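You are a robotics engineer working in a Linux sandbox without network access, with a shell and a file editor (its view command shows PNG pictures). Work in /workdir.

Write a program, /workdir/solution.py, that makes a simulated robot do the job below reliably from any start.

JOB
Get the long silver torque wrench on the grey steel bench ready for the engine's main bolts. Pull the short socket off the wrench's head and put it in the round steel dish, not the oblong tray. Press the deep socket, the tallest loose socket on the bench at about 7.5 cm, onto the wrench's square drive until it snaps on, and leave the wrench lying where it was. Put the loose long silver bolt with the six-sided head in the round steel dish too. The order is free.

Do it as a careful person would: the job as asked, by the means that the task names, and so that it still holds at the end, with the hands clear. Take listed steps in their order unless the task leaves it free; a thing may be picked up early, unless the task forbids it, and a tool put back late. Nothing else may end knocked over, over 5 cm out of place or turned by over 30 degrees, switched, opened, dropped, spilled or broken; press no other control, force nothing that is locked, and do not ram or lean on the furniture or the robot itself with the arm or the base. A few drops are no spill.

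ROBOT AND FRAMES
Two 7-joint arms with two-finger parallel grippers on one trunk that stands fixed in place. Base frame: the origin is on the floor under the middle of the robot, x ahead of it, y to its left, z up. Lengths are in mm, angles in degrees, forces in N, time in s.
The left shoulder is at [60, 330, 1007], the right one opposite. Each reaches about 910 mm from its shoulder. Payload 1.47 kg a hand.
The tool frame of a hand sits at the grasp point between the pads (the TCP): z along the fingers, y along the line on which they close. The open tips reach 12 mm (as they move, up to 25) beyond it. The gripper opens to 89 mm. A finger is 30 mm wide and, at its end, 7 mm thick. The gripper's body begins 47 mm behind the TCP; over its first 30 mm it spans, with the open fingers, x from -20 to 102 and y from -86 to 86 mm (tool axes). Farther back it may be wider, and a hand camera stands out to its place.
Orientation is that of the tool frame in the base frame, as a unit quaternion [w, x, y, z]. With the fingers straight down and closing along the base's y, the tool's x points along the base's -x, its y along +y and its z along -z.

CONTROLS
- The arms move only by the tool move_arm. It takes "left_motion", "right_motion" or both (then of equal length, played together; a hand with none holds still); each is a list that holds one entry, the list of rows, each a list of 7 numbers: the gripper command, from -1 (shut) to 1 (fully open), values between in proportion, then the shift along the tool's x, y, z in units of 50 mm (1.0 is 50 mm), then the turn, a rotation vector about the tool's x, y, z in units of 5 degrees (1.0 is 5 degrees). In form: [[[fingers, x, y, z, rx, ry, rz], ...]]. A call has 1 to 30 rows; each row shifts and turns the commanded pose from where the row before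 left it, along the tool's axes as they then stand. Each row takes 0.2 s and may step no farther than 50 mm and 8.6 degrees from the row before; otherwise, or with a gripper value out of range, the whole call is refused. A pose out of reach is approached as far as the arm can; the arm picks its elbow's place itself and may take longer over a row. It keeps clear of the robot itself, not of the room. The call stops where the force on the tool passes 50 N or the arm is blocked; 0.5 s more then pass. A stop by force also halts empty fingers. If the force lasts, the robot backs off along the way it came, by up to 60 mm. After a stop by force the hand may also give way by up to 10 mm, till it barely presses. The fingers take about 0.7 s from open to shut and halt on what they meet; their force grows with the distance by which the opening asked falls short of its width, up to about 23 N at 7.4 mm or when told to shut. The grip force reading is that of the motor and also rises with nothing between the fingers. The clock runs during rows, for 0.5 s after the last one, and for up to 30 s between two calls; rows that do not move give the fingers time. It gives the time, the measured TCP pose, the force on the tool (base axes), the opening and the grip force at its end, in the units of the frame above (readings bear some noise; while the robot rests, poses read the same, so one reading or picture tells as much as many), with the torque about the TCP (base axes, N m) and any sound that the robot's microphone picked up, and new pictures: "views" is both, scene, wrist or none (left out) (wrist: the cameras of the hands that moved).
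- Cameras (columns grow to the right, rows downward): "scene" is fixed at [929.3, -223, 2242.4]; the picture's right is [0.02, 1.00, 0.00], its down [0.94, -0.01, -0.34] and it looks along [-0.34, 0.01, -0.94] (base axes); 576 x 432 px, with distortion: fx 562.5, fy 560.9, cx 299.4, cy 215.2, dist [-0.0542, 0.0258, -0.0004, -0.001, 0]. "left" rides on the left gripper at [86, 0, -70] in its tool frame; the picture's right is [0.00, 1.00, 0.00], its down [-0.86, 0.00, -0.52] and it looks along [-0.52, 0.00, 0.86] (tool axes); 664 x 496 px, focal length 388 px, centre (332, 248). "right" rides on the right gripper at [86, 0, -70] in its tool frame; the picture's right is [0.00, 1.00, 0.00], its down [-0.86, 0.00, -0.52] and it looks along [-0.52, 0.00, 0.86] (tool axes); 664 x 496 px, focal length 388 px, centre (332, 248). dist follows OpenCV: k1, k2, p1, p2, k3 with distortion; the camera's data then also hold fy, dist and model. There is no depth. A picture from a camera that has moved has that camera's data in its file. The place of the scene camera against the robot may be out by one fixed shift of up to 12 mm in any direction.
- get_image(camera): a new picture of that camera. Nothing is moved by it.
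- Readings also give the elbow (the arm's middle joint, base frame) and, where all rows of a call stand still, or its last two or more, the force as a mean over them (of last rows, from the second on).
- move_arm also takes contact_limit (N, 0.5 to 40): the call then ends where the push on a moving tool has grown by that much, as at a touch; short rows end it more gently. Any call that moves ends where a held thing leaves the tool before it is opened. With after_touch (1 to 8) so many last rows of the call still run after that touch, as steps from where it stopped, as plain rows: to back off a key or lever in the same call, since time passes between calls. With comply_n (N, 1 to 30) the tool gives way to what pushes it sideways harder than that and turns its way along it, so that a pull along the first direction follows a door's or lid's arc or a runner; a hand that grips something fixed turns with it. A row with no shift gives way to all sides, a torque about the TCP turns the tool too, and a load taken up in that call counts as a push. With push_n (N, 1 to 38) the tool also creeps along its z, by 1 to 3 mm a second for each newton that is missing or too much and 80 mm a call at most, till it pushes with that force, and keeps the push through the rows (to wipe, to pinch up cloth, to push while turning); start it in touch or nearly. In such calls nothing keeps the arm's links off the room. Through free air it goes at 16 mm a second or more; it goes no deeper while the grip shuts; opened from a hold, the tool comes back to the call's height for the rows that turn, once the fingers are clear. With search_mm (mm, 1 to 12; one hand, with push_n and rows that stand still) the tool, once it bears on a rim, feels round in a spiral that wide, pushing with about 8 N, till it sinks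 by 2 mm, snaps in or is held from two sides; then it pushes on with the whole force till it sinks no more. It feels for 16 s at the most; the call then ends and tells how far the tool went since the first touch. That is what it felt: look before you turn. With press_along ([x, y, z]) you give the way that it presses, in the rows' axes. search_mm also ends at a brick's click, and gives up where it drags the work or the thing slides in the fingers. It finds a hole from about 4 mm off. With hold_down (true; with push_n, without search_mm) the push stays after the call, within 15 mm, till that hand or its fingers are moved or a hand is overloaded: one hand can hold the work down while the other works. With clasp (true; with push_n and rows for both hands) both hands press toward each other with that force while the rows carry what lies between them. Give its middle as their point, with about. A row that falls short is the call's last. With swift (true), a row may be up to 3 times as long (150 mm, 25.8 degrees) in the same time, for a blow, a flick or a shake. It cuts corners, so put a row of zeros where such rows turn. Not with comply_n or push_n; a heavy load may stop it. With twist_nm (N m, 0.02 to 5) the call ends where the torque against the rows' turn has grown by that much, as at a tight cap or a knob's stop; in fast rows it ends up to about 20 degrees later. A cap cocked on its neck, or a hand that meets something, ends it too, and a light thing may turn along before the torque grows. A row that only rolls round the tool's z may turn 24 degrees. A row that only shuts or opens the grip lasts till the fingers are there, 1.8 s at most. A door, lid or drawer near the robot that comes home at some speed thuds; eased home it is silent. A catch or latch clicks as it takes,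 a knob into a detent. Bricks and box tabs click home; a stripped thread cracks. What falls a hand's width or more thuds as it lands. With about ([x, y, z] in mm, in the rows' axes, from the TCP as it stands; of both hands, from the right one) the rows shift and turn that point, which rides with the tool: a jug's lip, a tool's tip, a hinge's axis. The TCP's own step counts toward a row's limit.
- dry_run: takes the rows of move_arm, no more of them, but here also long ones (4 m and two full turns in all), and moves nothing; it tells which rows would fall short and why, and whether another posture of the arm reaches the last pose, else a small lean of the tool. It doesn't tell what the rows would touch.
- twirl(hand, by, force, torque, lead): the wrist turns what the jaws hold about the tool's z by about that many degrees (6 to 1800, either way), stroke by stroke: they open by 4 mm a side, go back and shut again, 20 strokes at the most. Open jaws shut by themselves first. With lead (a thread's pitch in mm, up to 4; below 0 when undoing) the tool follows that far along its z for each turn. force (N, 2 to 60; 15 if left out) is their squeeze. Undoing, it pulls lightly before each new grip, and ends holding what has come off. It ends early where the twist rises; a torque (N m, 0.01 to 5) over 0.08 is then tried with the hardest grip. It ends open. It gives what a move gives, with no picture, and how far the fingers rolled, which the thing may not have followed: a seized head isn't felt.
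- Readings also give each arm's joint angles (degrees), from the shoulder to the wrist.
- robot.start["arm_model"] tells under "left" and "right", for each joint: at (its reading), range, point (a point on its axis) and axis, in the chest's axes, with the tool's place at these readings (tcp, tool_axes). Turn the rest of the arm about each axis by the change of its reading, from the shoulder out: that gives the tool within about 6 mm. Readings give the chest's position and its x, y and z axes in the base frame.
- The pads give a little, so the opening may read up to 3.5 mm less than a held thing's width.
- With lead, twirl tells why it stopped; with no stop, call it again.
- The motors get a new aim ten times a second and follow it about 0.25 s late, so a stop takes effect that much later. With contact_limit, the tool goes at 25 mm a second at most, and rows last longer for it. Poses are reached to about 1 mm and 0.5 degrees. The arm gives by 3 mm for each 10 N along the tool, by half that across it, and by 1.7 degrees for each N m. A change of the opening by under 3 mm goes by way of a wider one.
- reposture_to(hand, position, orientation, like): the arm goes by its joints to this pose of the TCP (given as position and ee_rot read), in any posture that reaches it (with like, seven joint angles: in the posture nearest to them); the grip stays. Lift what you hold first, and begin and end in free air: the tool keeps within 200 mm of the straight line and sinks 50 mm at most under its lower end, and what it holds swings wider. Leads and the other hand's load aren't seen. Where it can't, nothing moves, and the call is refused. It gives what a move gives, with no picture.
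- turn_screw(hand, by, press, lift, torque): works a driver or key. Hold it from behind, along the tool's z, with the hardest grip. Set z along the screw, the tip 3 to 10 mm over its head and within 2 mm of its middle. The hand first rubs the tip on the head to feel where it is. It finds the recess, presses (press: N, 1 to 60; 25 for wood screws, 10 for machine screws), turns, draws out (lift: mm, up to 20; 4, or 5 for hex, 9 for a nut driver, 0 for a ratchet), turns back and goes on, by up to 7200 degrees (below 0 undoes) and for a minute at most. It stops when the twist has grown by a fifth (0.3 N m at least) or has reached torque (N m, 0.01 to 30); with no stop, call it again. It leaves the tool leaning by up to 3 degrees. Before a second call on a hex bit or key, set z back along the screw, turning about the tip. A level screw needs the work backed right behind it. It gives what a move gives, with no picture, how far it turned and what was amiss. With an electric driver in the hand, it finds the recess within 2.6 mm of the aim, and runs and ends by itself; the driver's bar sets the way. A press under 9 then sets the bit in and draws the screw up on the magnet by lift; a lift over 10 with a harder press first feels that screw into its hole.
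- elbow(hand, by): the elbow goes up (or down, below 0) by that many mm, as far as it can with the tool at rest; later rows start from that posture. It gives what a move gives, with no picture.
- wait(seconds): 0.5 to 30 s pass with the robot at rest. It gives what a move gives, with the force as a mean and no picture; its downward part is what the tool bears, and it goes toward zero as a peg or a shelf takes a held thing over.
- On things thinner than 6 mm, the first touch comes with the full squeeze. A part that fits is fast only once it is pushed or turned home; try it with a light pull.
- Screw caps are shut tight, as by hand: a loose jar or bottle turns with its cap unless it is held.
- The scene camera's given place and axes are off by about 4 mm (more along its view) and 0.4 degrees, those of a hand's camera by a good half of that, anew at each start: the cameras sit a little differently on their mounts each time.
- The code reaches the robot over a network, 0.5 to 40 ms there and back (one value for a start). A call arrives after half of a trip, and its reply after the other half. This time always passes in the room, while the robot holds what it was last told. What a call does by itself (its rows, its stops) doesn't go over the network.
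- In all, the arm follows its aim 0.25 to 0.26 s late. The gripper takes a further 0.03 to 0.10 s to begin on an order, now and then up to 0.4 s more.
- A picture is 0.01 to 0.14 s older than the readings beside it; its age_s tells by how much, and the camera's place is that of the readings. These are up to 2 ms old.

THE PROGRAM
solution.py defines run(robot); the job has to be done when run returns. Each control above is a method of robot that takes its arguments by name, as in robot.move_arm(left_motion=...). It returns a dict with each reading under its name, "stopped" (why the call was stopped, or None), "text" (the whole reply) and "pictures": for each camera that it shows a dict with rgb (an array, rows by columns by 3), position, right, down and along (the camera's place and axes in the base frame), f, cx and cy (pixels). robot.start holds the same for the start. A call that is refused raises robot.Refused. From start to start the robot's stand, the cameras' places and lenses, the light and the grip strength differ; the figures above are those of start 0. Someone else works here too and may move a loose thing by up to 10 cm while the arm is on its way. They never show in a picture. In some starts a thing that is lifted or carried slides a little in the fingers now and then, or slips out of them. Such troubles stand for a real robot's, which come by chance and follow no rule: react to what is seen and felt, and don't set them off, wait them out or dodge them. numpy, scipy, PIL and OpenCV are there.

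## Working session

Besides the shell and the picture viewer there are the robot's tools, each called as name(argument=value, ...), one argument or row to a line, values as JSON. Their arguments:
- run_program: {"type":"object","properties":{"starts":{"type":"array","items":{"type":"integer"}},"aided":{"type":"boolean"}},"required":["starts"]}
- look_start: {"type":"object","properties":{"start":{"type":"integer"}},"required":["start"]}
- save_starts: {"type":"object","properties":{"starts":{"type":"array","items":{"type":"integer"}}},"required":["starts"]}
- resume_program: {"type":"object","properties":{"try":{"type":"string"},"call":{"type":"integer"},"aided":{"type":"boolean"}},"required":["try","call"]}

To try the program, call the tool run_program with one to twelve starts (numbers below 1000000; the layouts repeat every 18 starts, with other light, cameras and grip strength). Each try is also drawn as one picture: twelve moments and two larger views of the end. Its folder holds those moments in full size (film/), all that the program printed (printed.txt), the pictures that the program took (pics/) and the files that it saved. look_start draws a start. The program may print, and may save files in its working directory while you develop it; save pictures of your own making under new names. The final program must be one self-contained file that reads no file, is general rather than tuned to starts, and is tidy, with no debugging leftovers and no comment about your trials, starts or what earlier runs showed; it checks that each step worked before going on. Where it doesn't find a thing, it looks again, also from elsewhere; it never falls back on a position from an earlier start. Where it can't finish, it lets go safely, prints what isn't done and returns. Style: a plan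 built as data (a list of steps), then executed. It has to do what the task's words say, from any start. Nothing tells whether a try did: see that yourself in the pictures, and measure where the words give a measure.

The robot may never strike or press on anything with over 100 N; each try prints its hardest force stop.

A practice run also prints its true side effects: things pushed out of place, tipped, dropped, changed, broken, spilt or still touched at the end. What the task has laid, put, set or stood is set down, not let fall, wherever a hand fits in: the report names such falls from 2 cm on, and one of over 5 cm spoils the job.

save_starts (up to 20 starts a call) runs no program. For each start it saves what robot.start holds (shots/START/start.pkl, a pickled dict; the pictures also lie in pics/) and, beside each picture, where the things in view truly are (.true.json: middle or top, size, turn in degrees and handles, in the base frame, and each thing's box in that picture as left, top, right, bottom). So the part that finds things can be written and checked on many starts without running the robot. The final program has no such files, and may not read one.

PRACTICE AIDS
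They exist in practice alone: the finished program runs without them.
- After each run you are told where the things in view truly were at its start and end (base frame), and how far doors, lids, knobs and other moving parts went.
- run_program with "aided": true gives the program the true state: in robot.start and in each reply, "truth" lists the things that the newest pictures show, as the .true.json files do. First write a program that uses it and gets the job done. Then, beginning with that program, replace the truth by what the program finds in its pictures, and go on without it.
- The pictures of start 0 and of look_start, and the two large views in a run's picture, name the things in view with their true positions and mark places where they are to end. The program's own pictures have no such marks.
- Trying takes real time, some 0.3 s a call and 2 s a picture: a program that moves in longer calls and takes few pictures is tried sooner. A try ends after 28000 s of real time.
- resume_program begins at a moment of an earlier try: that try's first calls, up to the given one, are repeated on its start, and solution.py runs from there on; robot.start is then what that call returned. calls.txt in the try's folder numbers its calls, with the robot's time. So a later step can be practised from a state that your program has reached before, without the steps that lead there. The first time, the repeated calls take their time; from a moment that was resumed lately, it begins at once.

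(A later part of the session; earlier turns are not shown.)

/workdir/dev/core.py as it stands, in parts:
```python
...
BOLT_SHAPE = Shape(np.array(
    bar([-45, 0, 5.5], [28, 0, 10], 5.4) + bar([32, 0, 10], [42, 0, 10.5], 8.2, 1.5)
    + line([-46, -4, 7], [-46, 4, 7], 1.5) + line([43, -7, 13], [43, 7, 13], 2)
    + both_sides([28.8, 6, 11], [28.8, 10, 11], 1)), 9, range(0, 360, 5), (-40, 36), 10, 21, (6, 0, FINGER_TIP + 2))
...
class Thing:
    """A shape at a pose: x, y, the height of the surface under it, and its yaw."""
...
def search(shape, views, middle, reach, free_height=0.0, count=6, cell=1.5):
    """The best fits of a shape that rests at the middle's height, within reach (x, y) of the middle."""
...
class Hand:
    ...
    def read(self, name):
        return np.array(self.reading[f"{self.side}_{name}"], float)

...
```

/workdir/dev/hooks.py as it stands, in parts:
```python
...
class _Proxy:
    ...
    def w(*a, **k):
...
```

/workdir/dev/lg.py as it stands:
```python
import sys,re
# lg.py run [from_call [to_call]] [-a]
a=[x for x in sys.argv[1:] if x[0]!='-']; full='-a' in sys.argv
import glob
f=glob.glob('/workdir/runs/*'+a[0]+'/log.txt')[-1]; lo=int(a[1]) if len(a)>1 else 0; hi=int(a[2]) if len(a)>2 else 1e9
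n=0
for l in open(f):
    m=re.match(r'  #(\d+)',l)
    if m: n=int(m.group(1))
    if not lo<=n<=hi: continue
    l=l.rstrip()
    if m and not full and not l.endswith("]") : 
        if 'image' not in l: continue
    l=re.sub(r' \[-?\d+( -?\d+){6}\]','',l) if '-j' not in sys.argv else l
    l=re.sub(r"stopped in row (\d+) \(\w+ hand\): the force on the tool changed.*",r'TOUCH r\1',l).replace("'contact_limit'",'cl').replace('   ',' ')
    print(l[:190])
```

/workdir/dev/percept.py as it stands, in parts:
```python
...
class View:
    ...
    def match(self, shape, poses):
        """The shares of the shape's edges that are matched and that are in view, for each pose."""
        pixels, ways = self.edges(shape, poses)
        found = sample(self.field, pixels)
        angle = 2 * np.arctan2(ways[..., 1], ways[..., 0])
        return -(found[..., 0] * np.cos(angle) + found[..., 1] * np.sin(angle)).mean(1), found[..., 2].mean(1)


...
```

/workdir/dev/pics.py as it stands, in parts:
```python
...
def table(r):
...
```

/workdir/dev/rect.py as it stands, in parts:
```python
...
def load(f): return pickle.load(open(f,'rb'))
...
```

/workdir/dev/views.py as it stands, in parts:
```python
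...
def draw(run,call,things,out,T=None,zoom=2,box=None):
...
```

```bash
cd /workdir; cat > dev/ev.py <<'E'
import sys,re,glob
# events around carries: each carry with its calls and truth
for r in sys.argv[1:]:
    f=glob.glob('/workdir/runs/*'+r+'/log.txt')[-1]; L=open(f).read().split('\n'); print('==',r)
    i=0
    while i<len(L):
        if L[i].startswith('> carry'):
            j=i+1; out=[]
            while j<len(L) and not L[j].startswith(('> carry','> locate','> pick','> inspect','> in_dish')):
                l=L[j]
                m=re.match(r'  #(\d+) t(\d+) move (\w) n(\d+) .*?\[([-\d. ]+)\] F.* w([\d.]+) g',l)
                if m and len(out)<9: out.append('#%s n%s(%s)w%s%s%s'%(m.group(1),m.group(4),','.join('%.0f'%float(x) for x in m.group(5).split()),m.group(6)[:-2],' LEFT r'+re.search(r'row (\d+)',l).group(1) if 'left the tool' in l else '',' TOUCH' if 'changed by' in l else ''))
                m=re.match(r'\s+TRUTH (\w+).* \[(.*)\]',l)
                if m and len(out)<10: out.append('<%s %s>'%(m.group(1)[:2],m.group(2)))
                j+=1
            print(' '.join(out)); i=j
        else: i+=1
E
python3 dev/ev.py 015_start1 015_start4 015_start17; python3 dev/lg.py 015_start1 100 125 | cut -c1-160
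```

```text
== 015_start1
#36 n5(658,-97,915)w26 <so 661 -100 894 -90 1> #37 n10(590,38,919)w26 <so 594 36 898 -90 1> #38 n3(590,40,915)w26 <so 593 37 894 -90 1> #39 n24(589,40,841)w26 TOUCH <so 592 37 820 -90 1> #40 n1(590,40,841)w42 <so 592 37 820 -90 0>
#61 n8(570,-180,936)w0 LEFT r8 <de 572 -185 837 -92 0> #62 n1(570,-180,936)w0 #63 n3(571,-180,971)w0
#75 n8(574,-187,937)w24 <de 574 -187 920 -92 1> #76 n9(664,-100,937)w24 <de 663 -100 920 -109 1> #78 n10(664,-99,899)w24 <de 663 -99 882 -109 1> #79 n3(664,-99,900)w24 <de 663 -99 883 -109 1> #80 n8(664,-98,880)w24 TOUCH <de 663 -99 863 -108 1>
#98 n8(594,38,914)w25 <so 593 37 907 -90 1> #99 n20(593,-157,916)w0 LEFT r12 <so 614 -70 812 -21 90> #100 n1(593,-155,915)w0 #101 n4(593,-156,970)w0
#197 n5(570,353,873)w10 <sp 570 362 853 0 86> #198 n17(569,69,874)w10 <sp 568 79 853 0 86> #199 n15(568,69,828)w10 TOUCH <sp 568 78 808 0 86> #200 n1(568,69,828)w25 #201 n6(569,70,888)w25
#211 n8(568,70,915)w10 <sp 568 80 896 -1 86> #212 n28(576,-316,913)w10 <sp 577 -326 894 -180 86> #214 n22(576,-317,841)w9 TOUCH <sp 577 -327 822 -180 86> #215 n1(576,-317,841)w25 #216 n6(577,-316,901)w25
== 015_start4
#38 n5(660,-98,913)w25 <so 664 -100 901 -91 0> #39 n10(589,41,915)w0 <so 625 87 813 12 89> #40 n1(590,41,915)w0 LEFT r1 <so 632 88 812 -174 90> #41 n4(589,42,970)w0 #43 n6(661,-229,950)w0 #44 n3(659,-232,969)w0
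#61 n8(568,-181,939)w24 <de 569 -181 920 -90 0> #62 n9(666,-98,937)w24 <de 666 -98 917 -107 0> #64 n9(665,-100,903)w24 <de 666 -100 883 -107 0> #65 n3(665,-98,902)w24 <de 665 -98 882 -107 1> #66 n8(665,-98,883)w24 TOUCH <de 666 -98 863 -107 1>
#88 n5(631,88,873)w25 <so 631 89 858 -175 90> #89 n6(592,40,872)w25 <so 592 40 857 -175 90> #90 n15(590,40,827)w25 TOUCH <so 590 40 812 -175 90> #91 n1(590,41,827)w41 #92 n6(590,40,889)w41
#103 n8(590,40,913)w0 LEFT r8 <so 589 35 820 128 0> #104 n1(590,40,913)w0 #105 n4(592,38,969)w0
#116 n8(590,33,914)w25 <so 590 33 907 128 1> #117 n20(593,-183,914)w0 LEFT r13 <to 665 -250 818 -91 0> <so 621 -99 813 134 86> #118 n1(592,-179,915)w0 #119 n4(593,-179,969)w0
#194 n5(569,353,870)w9 <sp 569 362 852 0 86> #195 n18(592,41,875)w9 <sp 592 50 856 0 86> #196 n3(588,40,872)w9 <sp 588 49 853 0 86> #197 n15(588,39,826)w9 TOUCH <sp 588 48 808 -1 86> #198 n1(587,38,826)w25 <sp 588 48 808 0 86>
#209 n8(585,40,915)w9 <sp 585 49 895 0 86> #210 n28(576,-318,915)w9 <sp 576 -327 895 -179 86> #212 n22(575,-318,842)w9 TOUCH <sp 576 -327 822 -180 86> #213 n1(575,-318,842)w25 #214 n6(576,-318,903)w25
== 015_start17
#36 n5(661,-146,912)w25 <so 665 -149 883 -85 1> #37 n10(590,-14,913)w0 LEFT r10 <to 665 -302 818 -91 0> <so 632 -71 820 -68 0> #38 n1(591,-14,913)w0 #39 n4(590,-14,970)w0 #41 n6(660,-280,948)w0 #42 n3(659,-279,970)w0
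#58 n8(570,-230,938)w25 <de 569 -229 920 -90 0> #59 n9(668,-148,937)w25 <de 667 -148 918 -103 0> #61 n10(666,-148,901)w25 <de 665 -147 883 -103 0> #62 n3(666,-148,901)w25 <de 666 -147 883 -103 0> #63 n8(666,-147,892)w25 TOUCH <de 666 -147 874 -103 0>
#83 n12(633,-70,973)w0 LEFT r12 <so 542 -39 812 -101 87> #84 n1(633,-70,973)w0
#96 n8(542,-38,915)w0 LEFT r8 <so 551 -108 812 91 87> #97 n1(542,-38,915)w0 #98 n4(543,-37,970)w0
#110 n8(551,-107,913)w25 <so 551 -107 899 90 87> #111 n16(592,-367,913)w25 <so 592 -367 899 88 87> #113 n22(593,-367,840)w25 TOUCH <so 593 -367 826 88 87> #114 n1(593,-367,840)w40 #115 n6(593,-366,901)w40
#128 n5(569,304,874)w10 <sp 569 312 854 0 86> #129 n18(580,143,874)w0 LEFT r10 <sp 589 239 808 171 86> #130 n1(580,146,874)w0 #131 n5(581,147,970)w0
#145 n5(589,231,872)w10 <sp 590 239 852 172 86> #146 n14(610,-1,871)w10 <sp 611 8 852 171 86> #147 n15(609,-0,827)w10 TOUCH <sp 610 8 808 171 86> #148 n1(609,-1,827)w25 #149 n6(609,-1,887)w25
#158 n8(609,2,913)w0 LEFT r8 <sp 605 11 808 171 87> #159 n1(609,2,913)w0 #160 n4(609,3,970)w0
#171 n8(603,6,914)w10 <sp 605 12 895 171 86> #172 n27(566,-226,915)w0 LEFT r17 <sp 567 -186 808 82 86> #173 n1(565,-225,915)w0 #174 n4(565,-224,970)w0
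#186 n8(559,-186,913)w9 <sp 567 -188 894 82 86> #187 n15(543,-362,915)w9 <sp 543 -373 895 -4 90> #189 n23(543,-362,844)w9 TOUCH <sp 542 -373 824 -4 90> #190 n1(543,-362,844)w25 <sp 541 -374 822 -2 86> #191 n6(543,-363,903)w25
  #100 t191 move r n1  [592.9 -155.0 915.1] F[-0.0 -0.2 0.1] w0.0 g21
  #101 t192 move r n4  [593.1 -156.1 969.7] F[-0.1 -0.1 0.3] w0.0 g21
  #102 t194 repo r n0  [459.9 -420.1 1096.7] F[-0.3 -1.1 -0.4] w0.0 g21
 = bench 800.3000000000001
> in_dish short socket
> locate dish
  #103 t196 move r n7  [523.7 -316.0 967.3] F[0.5 0.1 0.1] w88.9 g0
  #104 image right
   best dish0 [560.0 -316.1 800.3 0.0] 0.77 | next dish0 [569.2 -297.8 800.3 0.0] 0.39
 = spot dish dish0 [560.0 -316.1 800.3 0.0] 0.77
> stow short socket
> locate short socket
  #105 t198 move r n6  [557.8 -169.0 965.9] F[0.3 0.3 -0.2] w88.9 g0
  #106 image right
   best short socket1 [618.1 -62.8 800.3 68.7] 0.54 | next short socket0 [689.8 -77.8 800.3 0.0] 0.46
 = spot short socket None
  #107 t201 move r n6  [537.2 -170.8 1095.7] F[-0.2 -0.1 0.3] w88.9 g0
  #108 image right
   best short socket1 [692.5 -82.4 800.3 20.6] 0.42 | next short socket0 [605.2 -94.6 800.3 0.0] 0.38
 = spot short socket None
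  #109 t204 move r n7  [503.3 -6.3 1097.4] F[0.1 0.3 0.0] w88.9 g0
  #110 image right
   best short socket0 [692.4 -121.2 800.3 0.0] 0.65 | next short socket1 [613.6 -70.6 800.3 248.4] 0.56
 = spot short socket short socket0 [692.4 -121.2 800.3 0.0] 0.65
  #111 t208 move r n8  [656.8 -133.0 964.2] F[0.8 0.1 -0.5] w88.9 g0
  #112 image right
   best short socket0 [621.8 -90.3 800.3 0.0] 0.31 | next short socket1 [576.7 -259.8 814.3 81.4] 0.20
 = spot short socket None
  #113 t212 move r n10  [497.3 -329.1 1095.4] F[-0.3 -0.2 -0.1] w88.9 g0
  #114 image right
   best short socket0 [692.9 -53.1 800.3 0.0] 0.60 | next short socket0 [602.7 -111.7 800.3 0.0] 0.47
 = spot short socket short socket0 [692.9 -53.1 800.3 0.0] 0.60
  #115 t216 move r n11  [657.3 -69.8 967.2] F[0.6 0.3 -0.5] w88.9 g0
  #116 image right
   best short socket1 [614.0 -70.6 800.3 249.9] 0.60 | next None
 = spot short socket short socket1 [614.0 -70.6 800.3 249.9] 0.60
  #117 t218 move r n4  [578.1 -86.2 964.5] F[-0.7 -0.2 -0.1] w88.9 g0
  #118 image right
   best short socket1 [614.5 -70.6 800.3 248.9] 0.69 | next short socket1 [691.9 -105.7 800.3 89.1] 0.44
 = spot short socket short socket1 [614.5 -70.6 800.3 248.9] 0.69
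> pick_up short socket
  #119 t222 move r n10  [617.6 -69.6 886.5] F[0.0 -0.1 -0.4] w47.7 g0
  #120 t223 move r n3  [614.1 -70.2 885.3] F[0.0 -0.3 -0.1] w47.7 g0
> confirm short socket
  #121 image right
   fit confirm short socket1 [614.9 -69.7 800.3 249.2] 0.65
  #122 t225 move r n15 {cl: 4.0} [613.7 -70.9 876.0] F[-1.0 -0.9 -0.1] w47.7 g0 ["TOUCH r4
! pick_up: the fingers met something over the short socket
! stow: the fingers met something over the short socket
> clear_hands
  #123 t226 move r n5  [613.5 -70.3 970.7] F[-0.4 0.1 0.5] w47.7 g0
  #124 t229 repo r n0  [460.2 -420.2 1097.2] F[0.6 0.1 -0.3] w47.7 g0
 = bench 800.3000000000001
> in_dish short socket
> locate dish
  #125 t232 move r n7  [521.3 -318.4 966.1] F[0.1 0.1 0.0] w88.8 g0
```

```bash
cd /workdir; python3 - <<'E'
import pickle,numpy as np,json,glob
s=pickle.load(open('shots/0/start.pkl','rb')); m=s['arm_model']['right']
P=np.array(m['point']); print(np.round(np.linalg.norm(np.diff(np.vstack([P,m['tcp']]),axis=0),axis=1)), np.round(P).tolist(), m['tcp'])
for st in (0,1,2):
    seen={}
    for f in glob.glob('shots/%d/pics/*.true.json'%st):
        d=json.load(open(f)); d=d if isinstance(d,list) else d.get('things',d)
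        for t in d:
            c=t.get('centre') or t.get('middle') or t.get('top')
            if c and c[0]<960 and c[2]>790: seen[(t['name'],round(c[0]),round(c[1]))]=[round(x) for x in t.get('size',[])]
    print(st,seen)
E
grep -h "= spot\|fit confirm" runs/015_start*/log.txt | python3 -c "
import sys,re,collections,numpy as np
D=collections.defaultdict(list)
for l in sys.stdin:
    m=re.search(r'(spot|confirm) .*?([a-z]+\d) \[.*\] ([\d.]+)',l)
    if m: D[(m.group(1),l.split('[')[0].split()[-2] if 'socket' in l else '',m.group(2))].append(float(m.group(3)))
for k,v in sorted(D.items()): print(k,len(v),np.round(np.percentile(v,[0,10,50,100]),2))
"; grep -h -A7 "^> inspect_drive" runs/015_start7/log.txt >/dev/null; python3 - <<'E'
import re,glob
for f in sorted(glob.glob('/workdir/runs/015*/log.txt')):
    L=open(f).read().split('\n'); o=[]
    for i,l in enumerate(L):
        if '= on drive' in l:
            v=[float(x.split()[-1]) for x in L[i-5:i]]; o.append('%s:%.2f/%.2f/%.2f'%(l.split()[3][:2],v[0],v[1],max(v[2:])))
        if 'holds_fast' in l: o.append(' '.join(re.findall(r' (-?[\d.]+)\] w',x)[0] for x in L[i-4:i] if ' n4 ' in x))
    print(o)
E
```

```text
[  0. 293.  53. 351.   0. 123. 150.] [[60.0, -330.0, 0.0], [60.0, -330.0, 0.0], [-13.0, -285.0, 280.0], [14.0, -328.0, 294.0], [203.0, -622.0, 326.0], [203.0, -622.0, 326.0], [246.0, -685.0, 229.0]] [245.5, -685.1, 78.9]
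0 {('torque wrench', 660, -353): [350, 44, 37], ('spare main bolt', 569, 262): [20, 20, 89], ('steel parts dish', 559, -415): [150, 146, 42], ('socket', 660, -200): [26, 25, 40], ('deep socket', 570, -280): [26, 25, 75]}
1 {('torque wrench', 660, -253): [350, 44, 37], ('spare main bolt', 569, 362): [20, 20, 89], ('steel parts dish', 559, -315): [150, 146, 42], ('deep socket', 570, -180): [26, 25, 75], ('socket', 660, -100): [26, 25, 40], ('torque setting grip', 660, -491): []}
2 {('torque wrench', 660, -303): [350, 44, 37], ('spare main bolt', 569, 312): [20, 20, 89], ('steel parts dish', 559, -365): [150, 146, 42], ('deep socket', 570, -230): [26, 25, 75], ('socket', 660, -150): [26, 25, 40], ('torque setting grip', 660, -541): []}
('confirm', '', 'bolt0') 20 [0.34 0.37 0.5  0.63]
('confirm', '', 'dish0') 14 [0.64 0.66 0.72 0.84]
('confirm', '', 'wrench0') 16 [0.51 0.54 0.63 0.75]
('confirm', 'deep', 'socket0') 9 [0.54 0.55 0.59 0.65]
('confirm', 'short', 'socket0') 8 [0.57 0.6  0.68 0.74]
('confirm', 'short', 'socket1') 33 [0.56 0.62 0.64 0.66]
('spot', '', 'bolt0') 62 [0.71 0.77 0.83 0.88]
('spot', '', 'dish0') 76 [0.66 0.69 0.78 0.81]
('spot', '', 'wrench0') 41 [0.58 0.63 0.75 0.81]
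('spot', 'deep', 'socket0') 17 [0.63 0.65 0.69 0.76]
('spot', 'short', 'socket0') 32 [0.6  0.66 0.76 0.8 ]
('spot', 'short', 'socket1') 45 [0.58 0.64 0.71 0.77]
['sh:0.68/0.40/0.31', 'No:0.28/0.26/0.80', 'No:0.20/0.27/0.81', 'No:0.29/0.28/0.82', '', 'de:0.45/0.69/0.23']
['sh:0.72/0.39/0.34', 'No:0.29/0.25/0.89', 'No:0.30/0.26/0.88', '-6.0', 'de:0.48/0.75/0.11']
['sh:0.68/0.39/0.28', 'No:0.28/0.26/0.87', 'No:0.30/0.25/0.86', '', 'de:0.44/0.67/0.15']
['sh:0.69/0.39/0.29', 'No:0.33/0.26/0.87', 'No:0.31/0.27/0.88', '-5.3', 'de:0.42/0.71/0.17']
['sh:0.71/0.39/0.32', 'No:0.29/0.26/0.86', 'No:0.29/0.26/0.83', '-5.8', 'de:0.45/0.70/0.16']
['sh:0.66/0.39/0.27', 'No:0.23/0.23/0.73', 'No:0.28/0.26/0.76', '-5.2', 'de:0.46/0.66/0.23']
['sh:0.69/0.37/0.30', 'No:0.34/0.22/0.91', 'No:0.33/0.26/0.90', '-5.7', 'de:0.47/0.68/0.19']
['sh:0.66/0.39/0.29', 'No:0.30/0.27/0.81', 'No:0.33/0.27/0.88', '-5.3', 'de:0.42/0.68/0.25']
```

```bash
cd /workdir/dev; python3 - <<'E'
from views import *
import re
ims=[]
for run in ('015_start14','015_start17','015_start7'):
    T=pics.table(run)
    for c,e in T.items():
        m=re.search(r'confirm bolt0 \[(.*)\] ([\d.]+)',e['next'])
        if m and len(ims)<6 and (run!='015_start17' or c in (143,184)):
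            print(run,c,m.group(1),m.group(2))
            ims.append(draw(run,c,[Thing(BOLT_SHAPE,np.array(m.group(1).split(),float))],None,T,2,400))
cv2.imwrite('/tmp/a.png',np.vstack([np.hstack(ims[:3]),np.hstack(ims[3:6])]))
E
```

```text
015_start14 100 569.6 309.3 800.1 270.7 0.34
015_start14 109 569.5 312.5 800.1 270.6 0.40
015_start14 123 589.9 -3.9 800.1 269.5 0.50
015_start7 102 568.7 358.4 800.1 270.4 0.47
015_start7 117 589.9 42.0 800.1 270.4 0.63Traceback (most recent call last):
  File "<stdin>", line 11, in <module>
    return _nx.concatenate(arrs, 0, dtype=dtype, casting=casting)
           ~~~~~~~~~~~~~~~^^^^^^^^^^^^^^^^^^^^^^^^^^^^^^^^^^^^^^^
ValueError: all the input array dimensions except for the concatenation axis must match exactly, but along dimension 1, the array at index 0 has size 1200 and the array at index 1 has size 800
```

View /tmp/a.png

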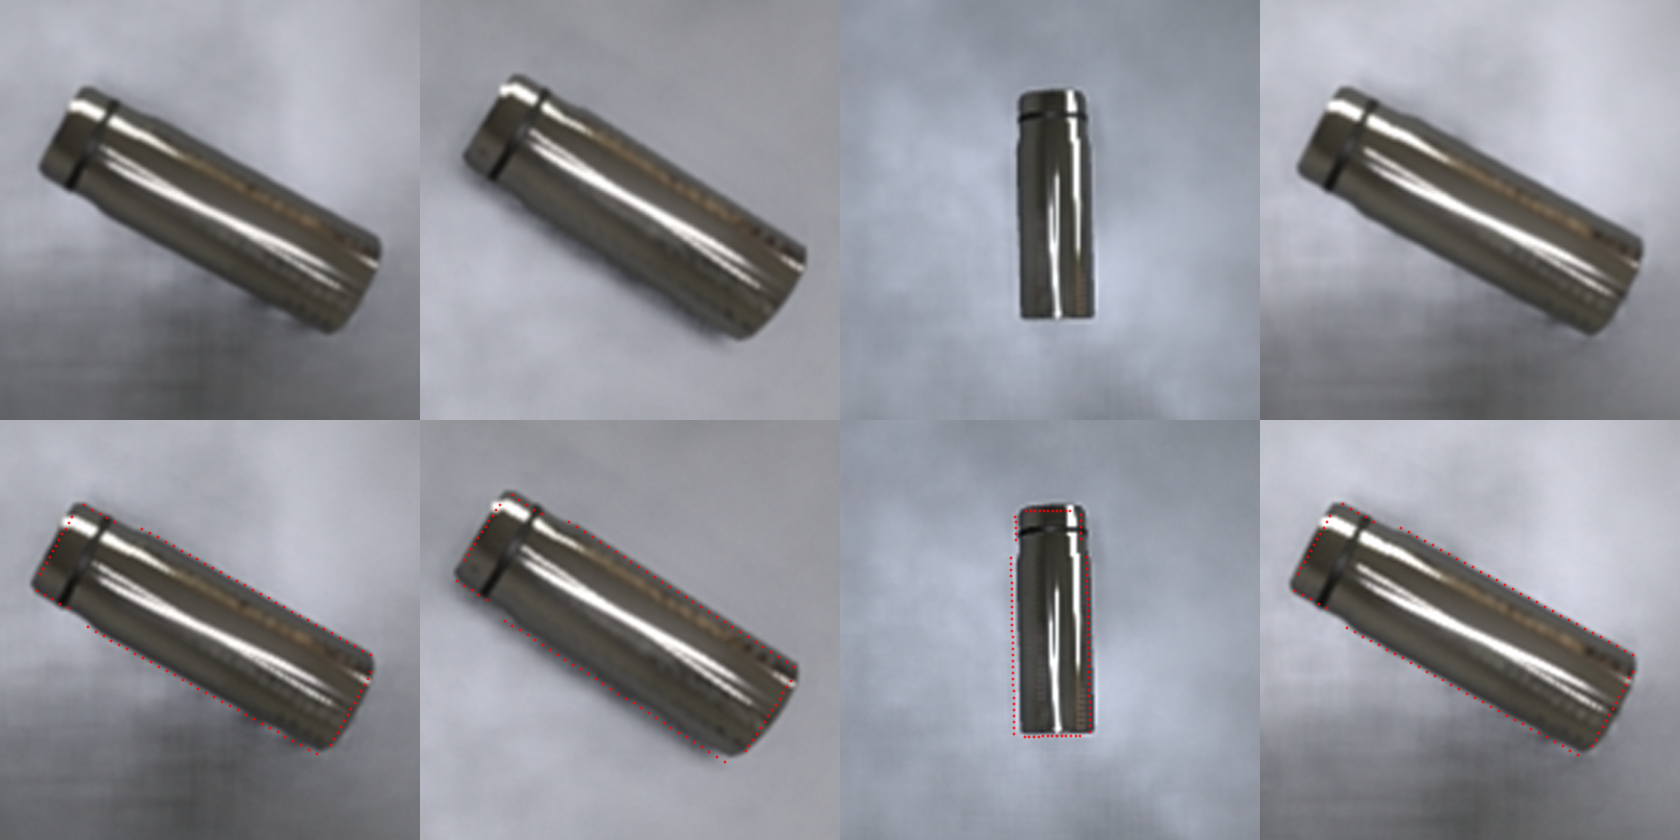

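```bash
cd /workdir/dev; python3 - <<'E' && echo written
from views import *
import re
ims=[]
for run,c in (('015_start14',100),('015_start14',123),('015_start7',102)):
    T=pics.table(run); m=re.search(r'confirm bolt0 \[(.*)\] ([\d.]+)',T[c]['next'])
    ims.append(draw(run,c,[Thing(BOLT_SHAPE,np.array(m.group(1).split(),float))],None,T,2,380))
cv2.imwrite('/tmp/b.png',np.hstack(ims))
E
```

```text
written
```

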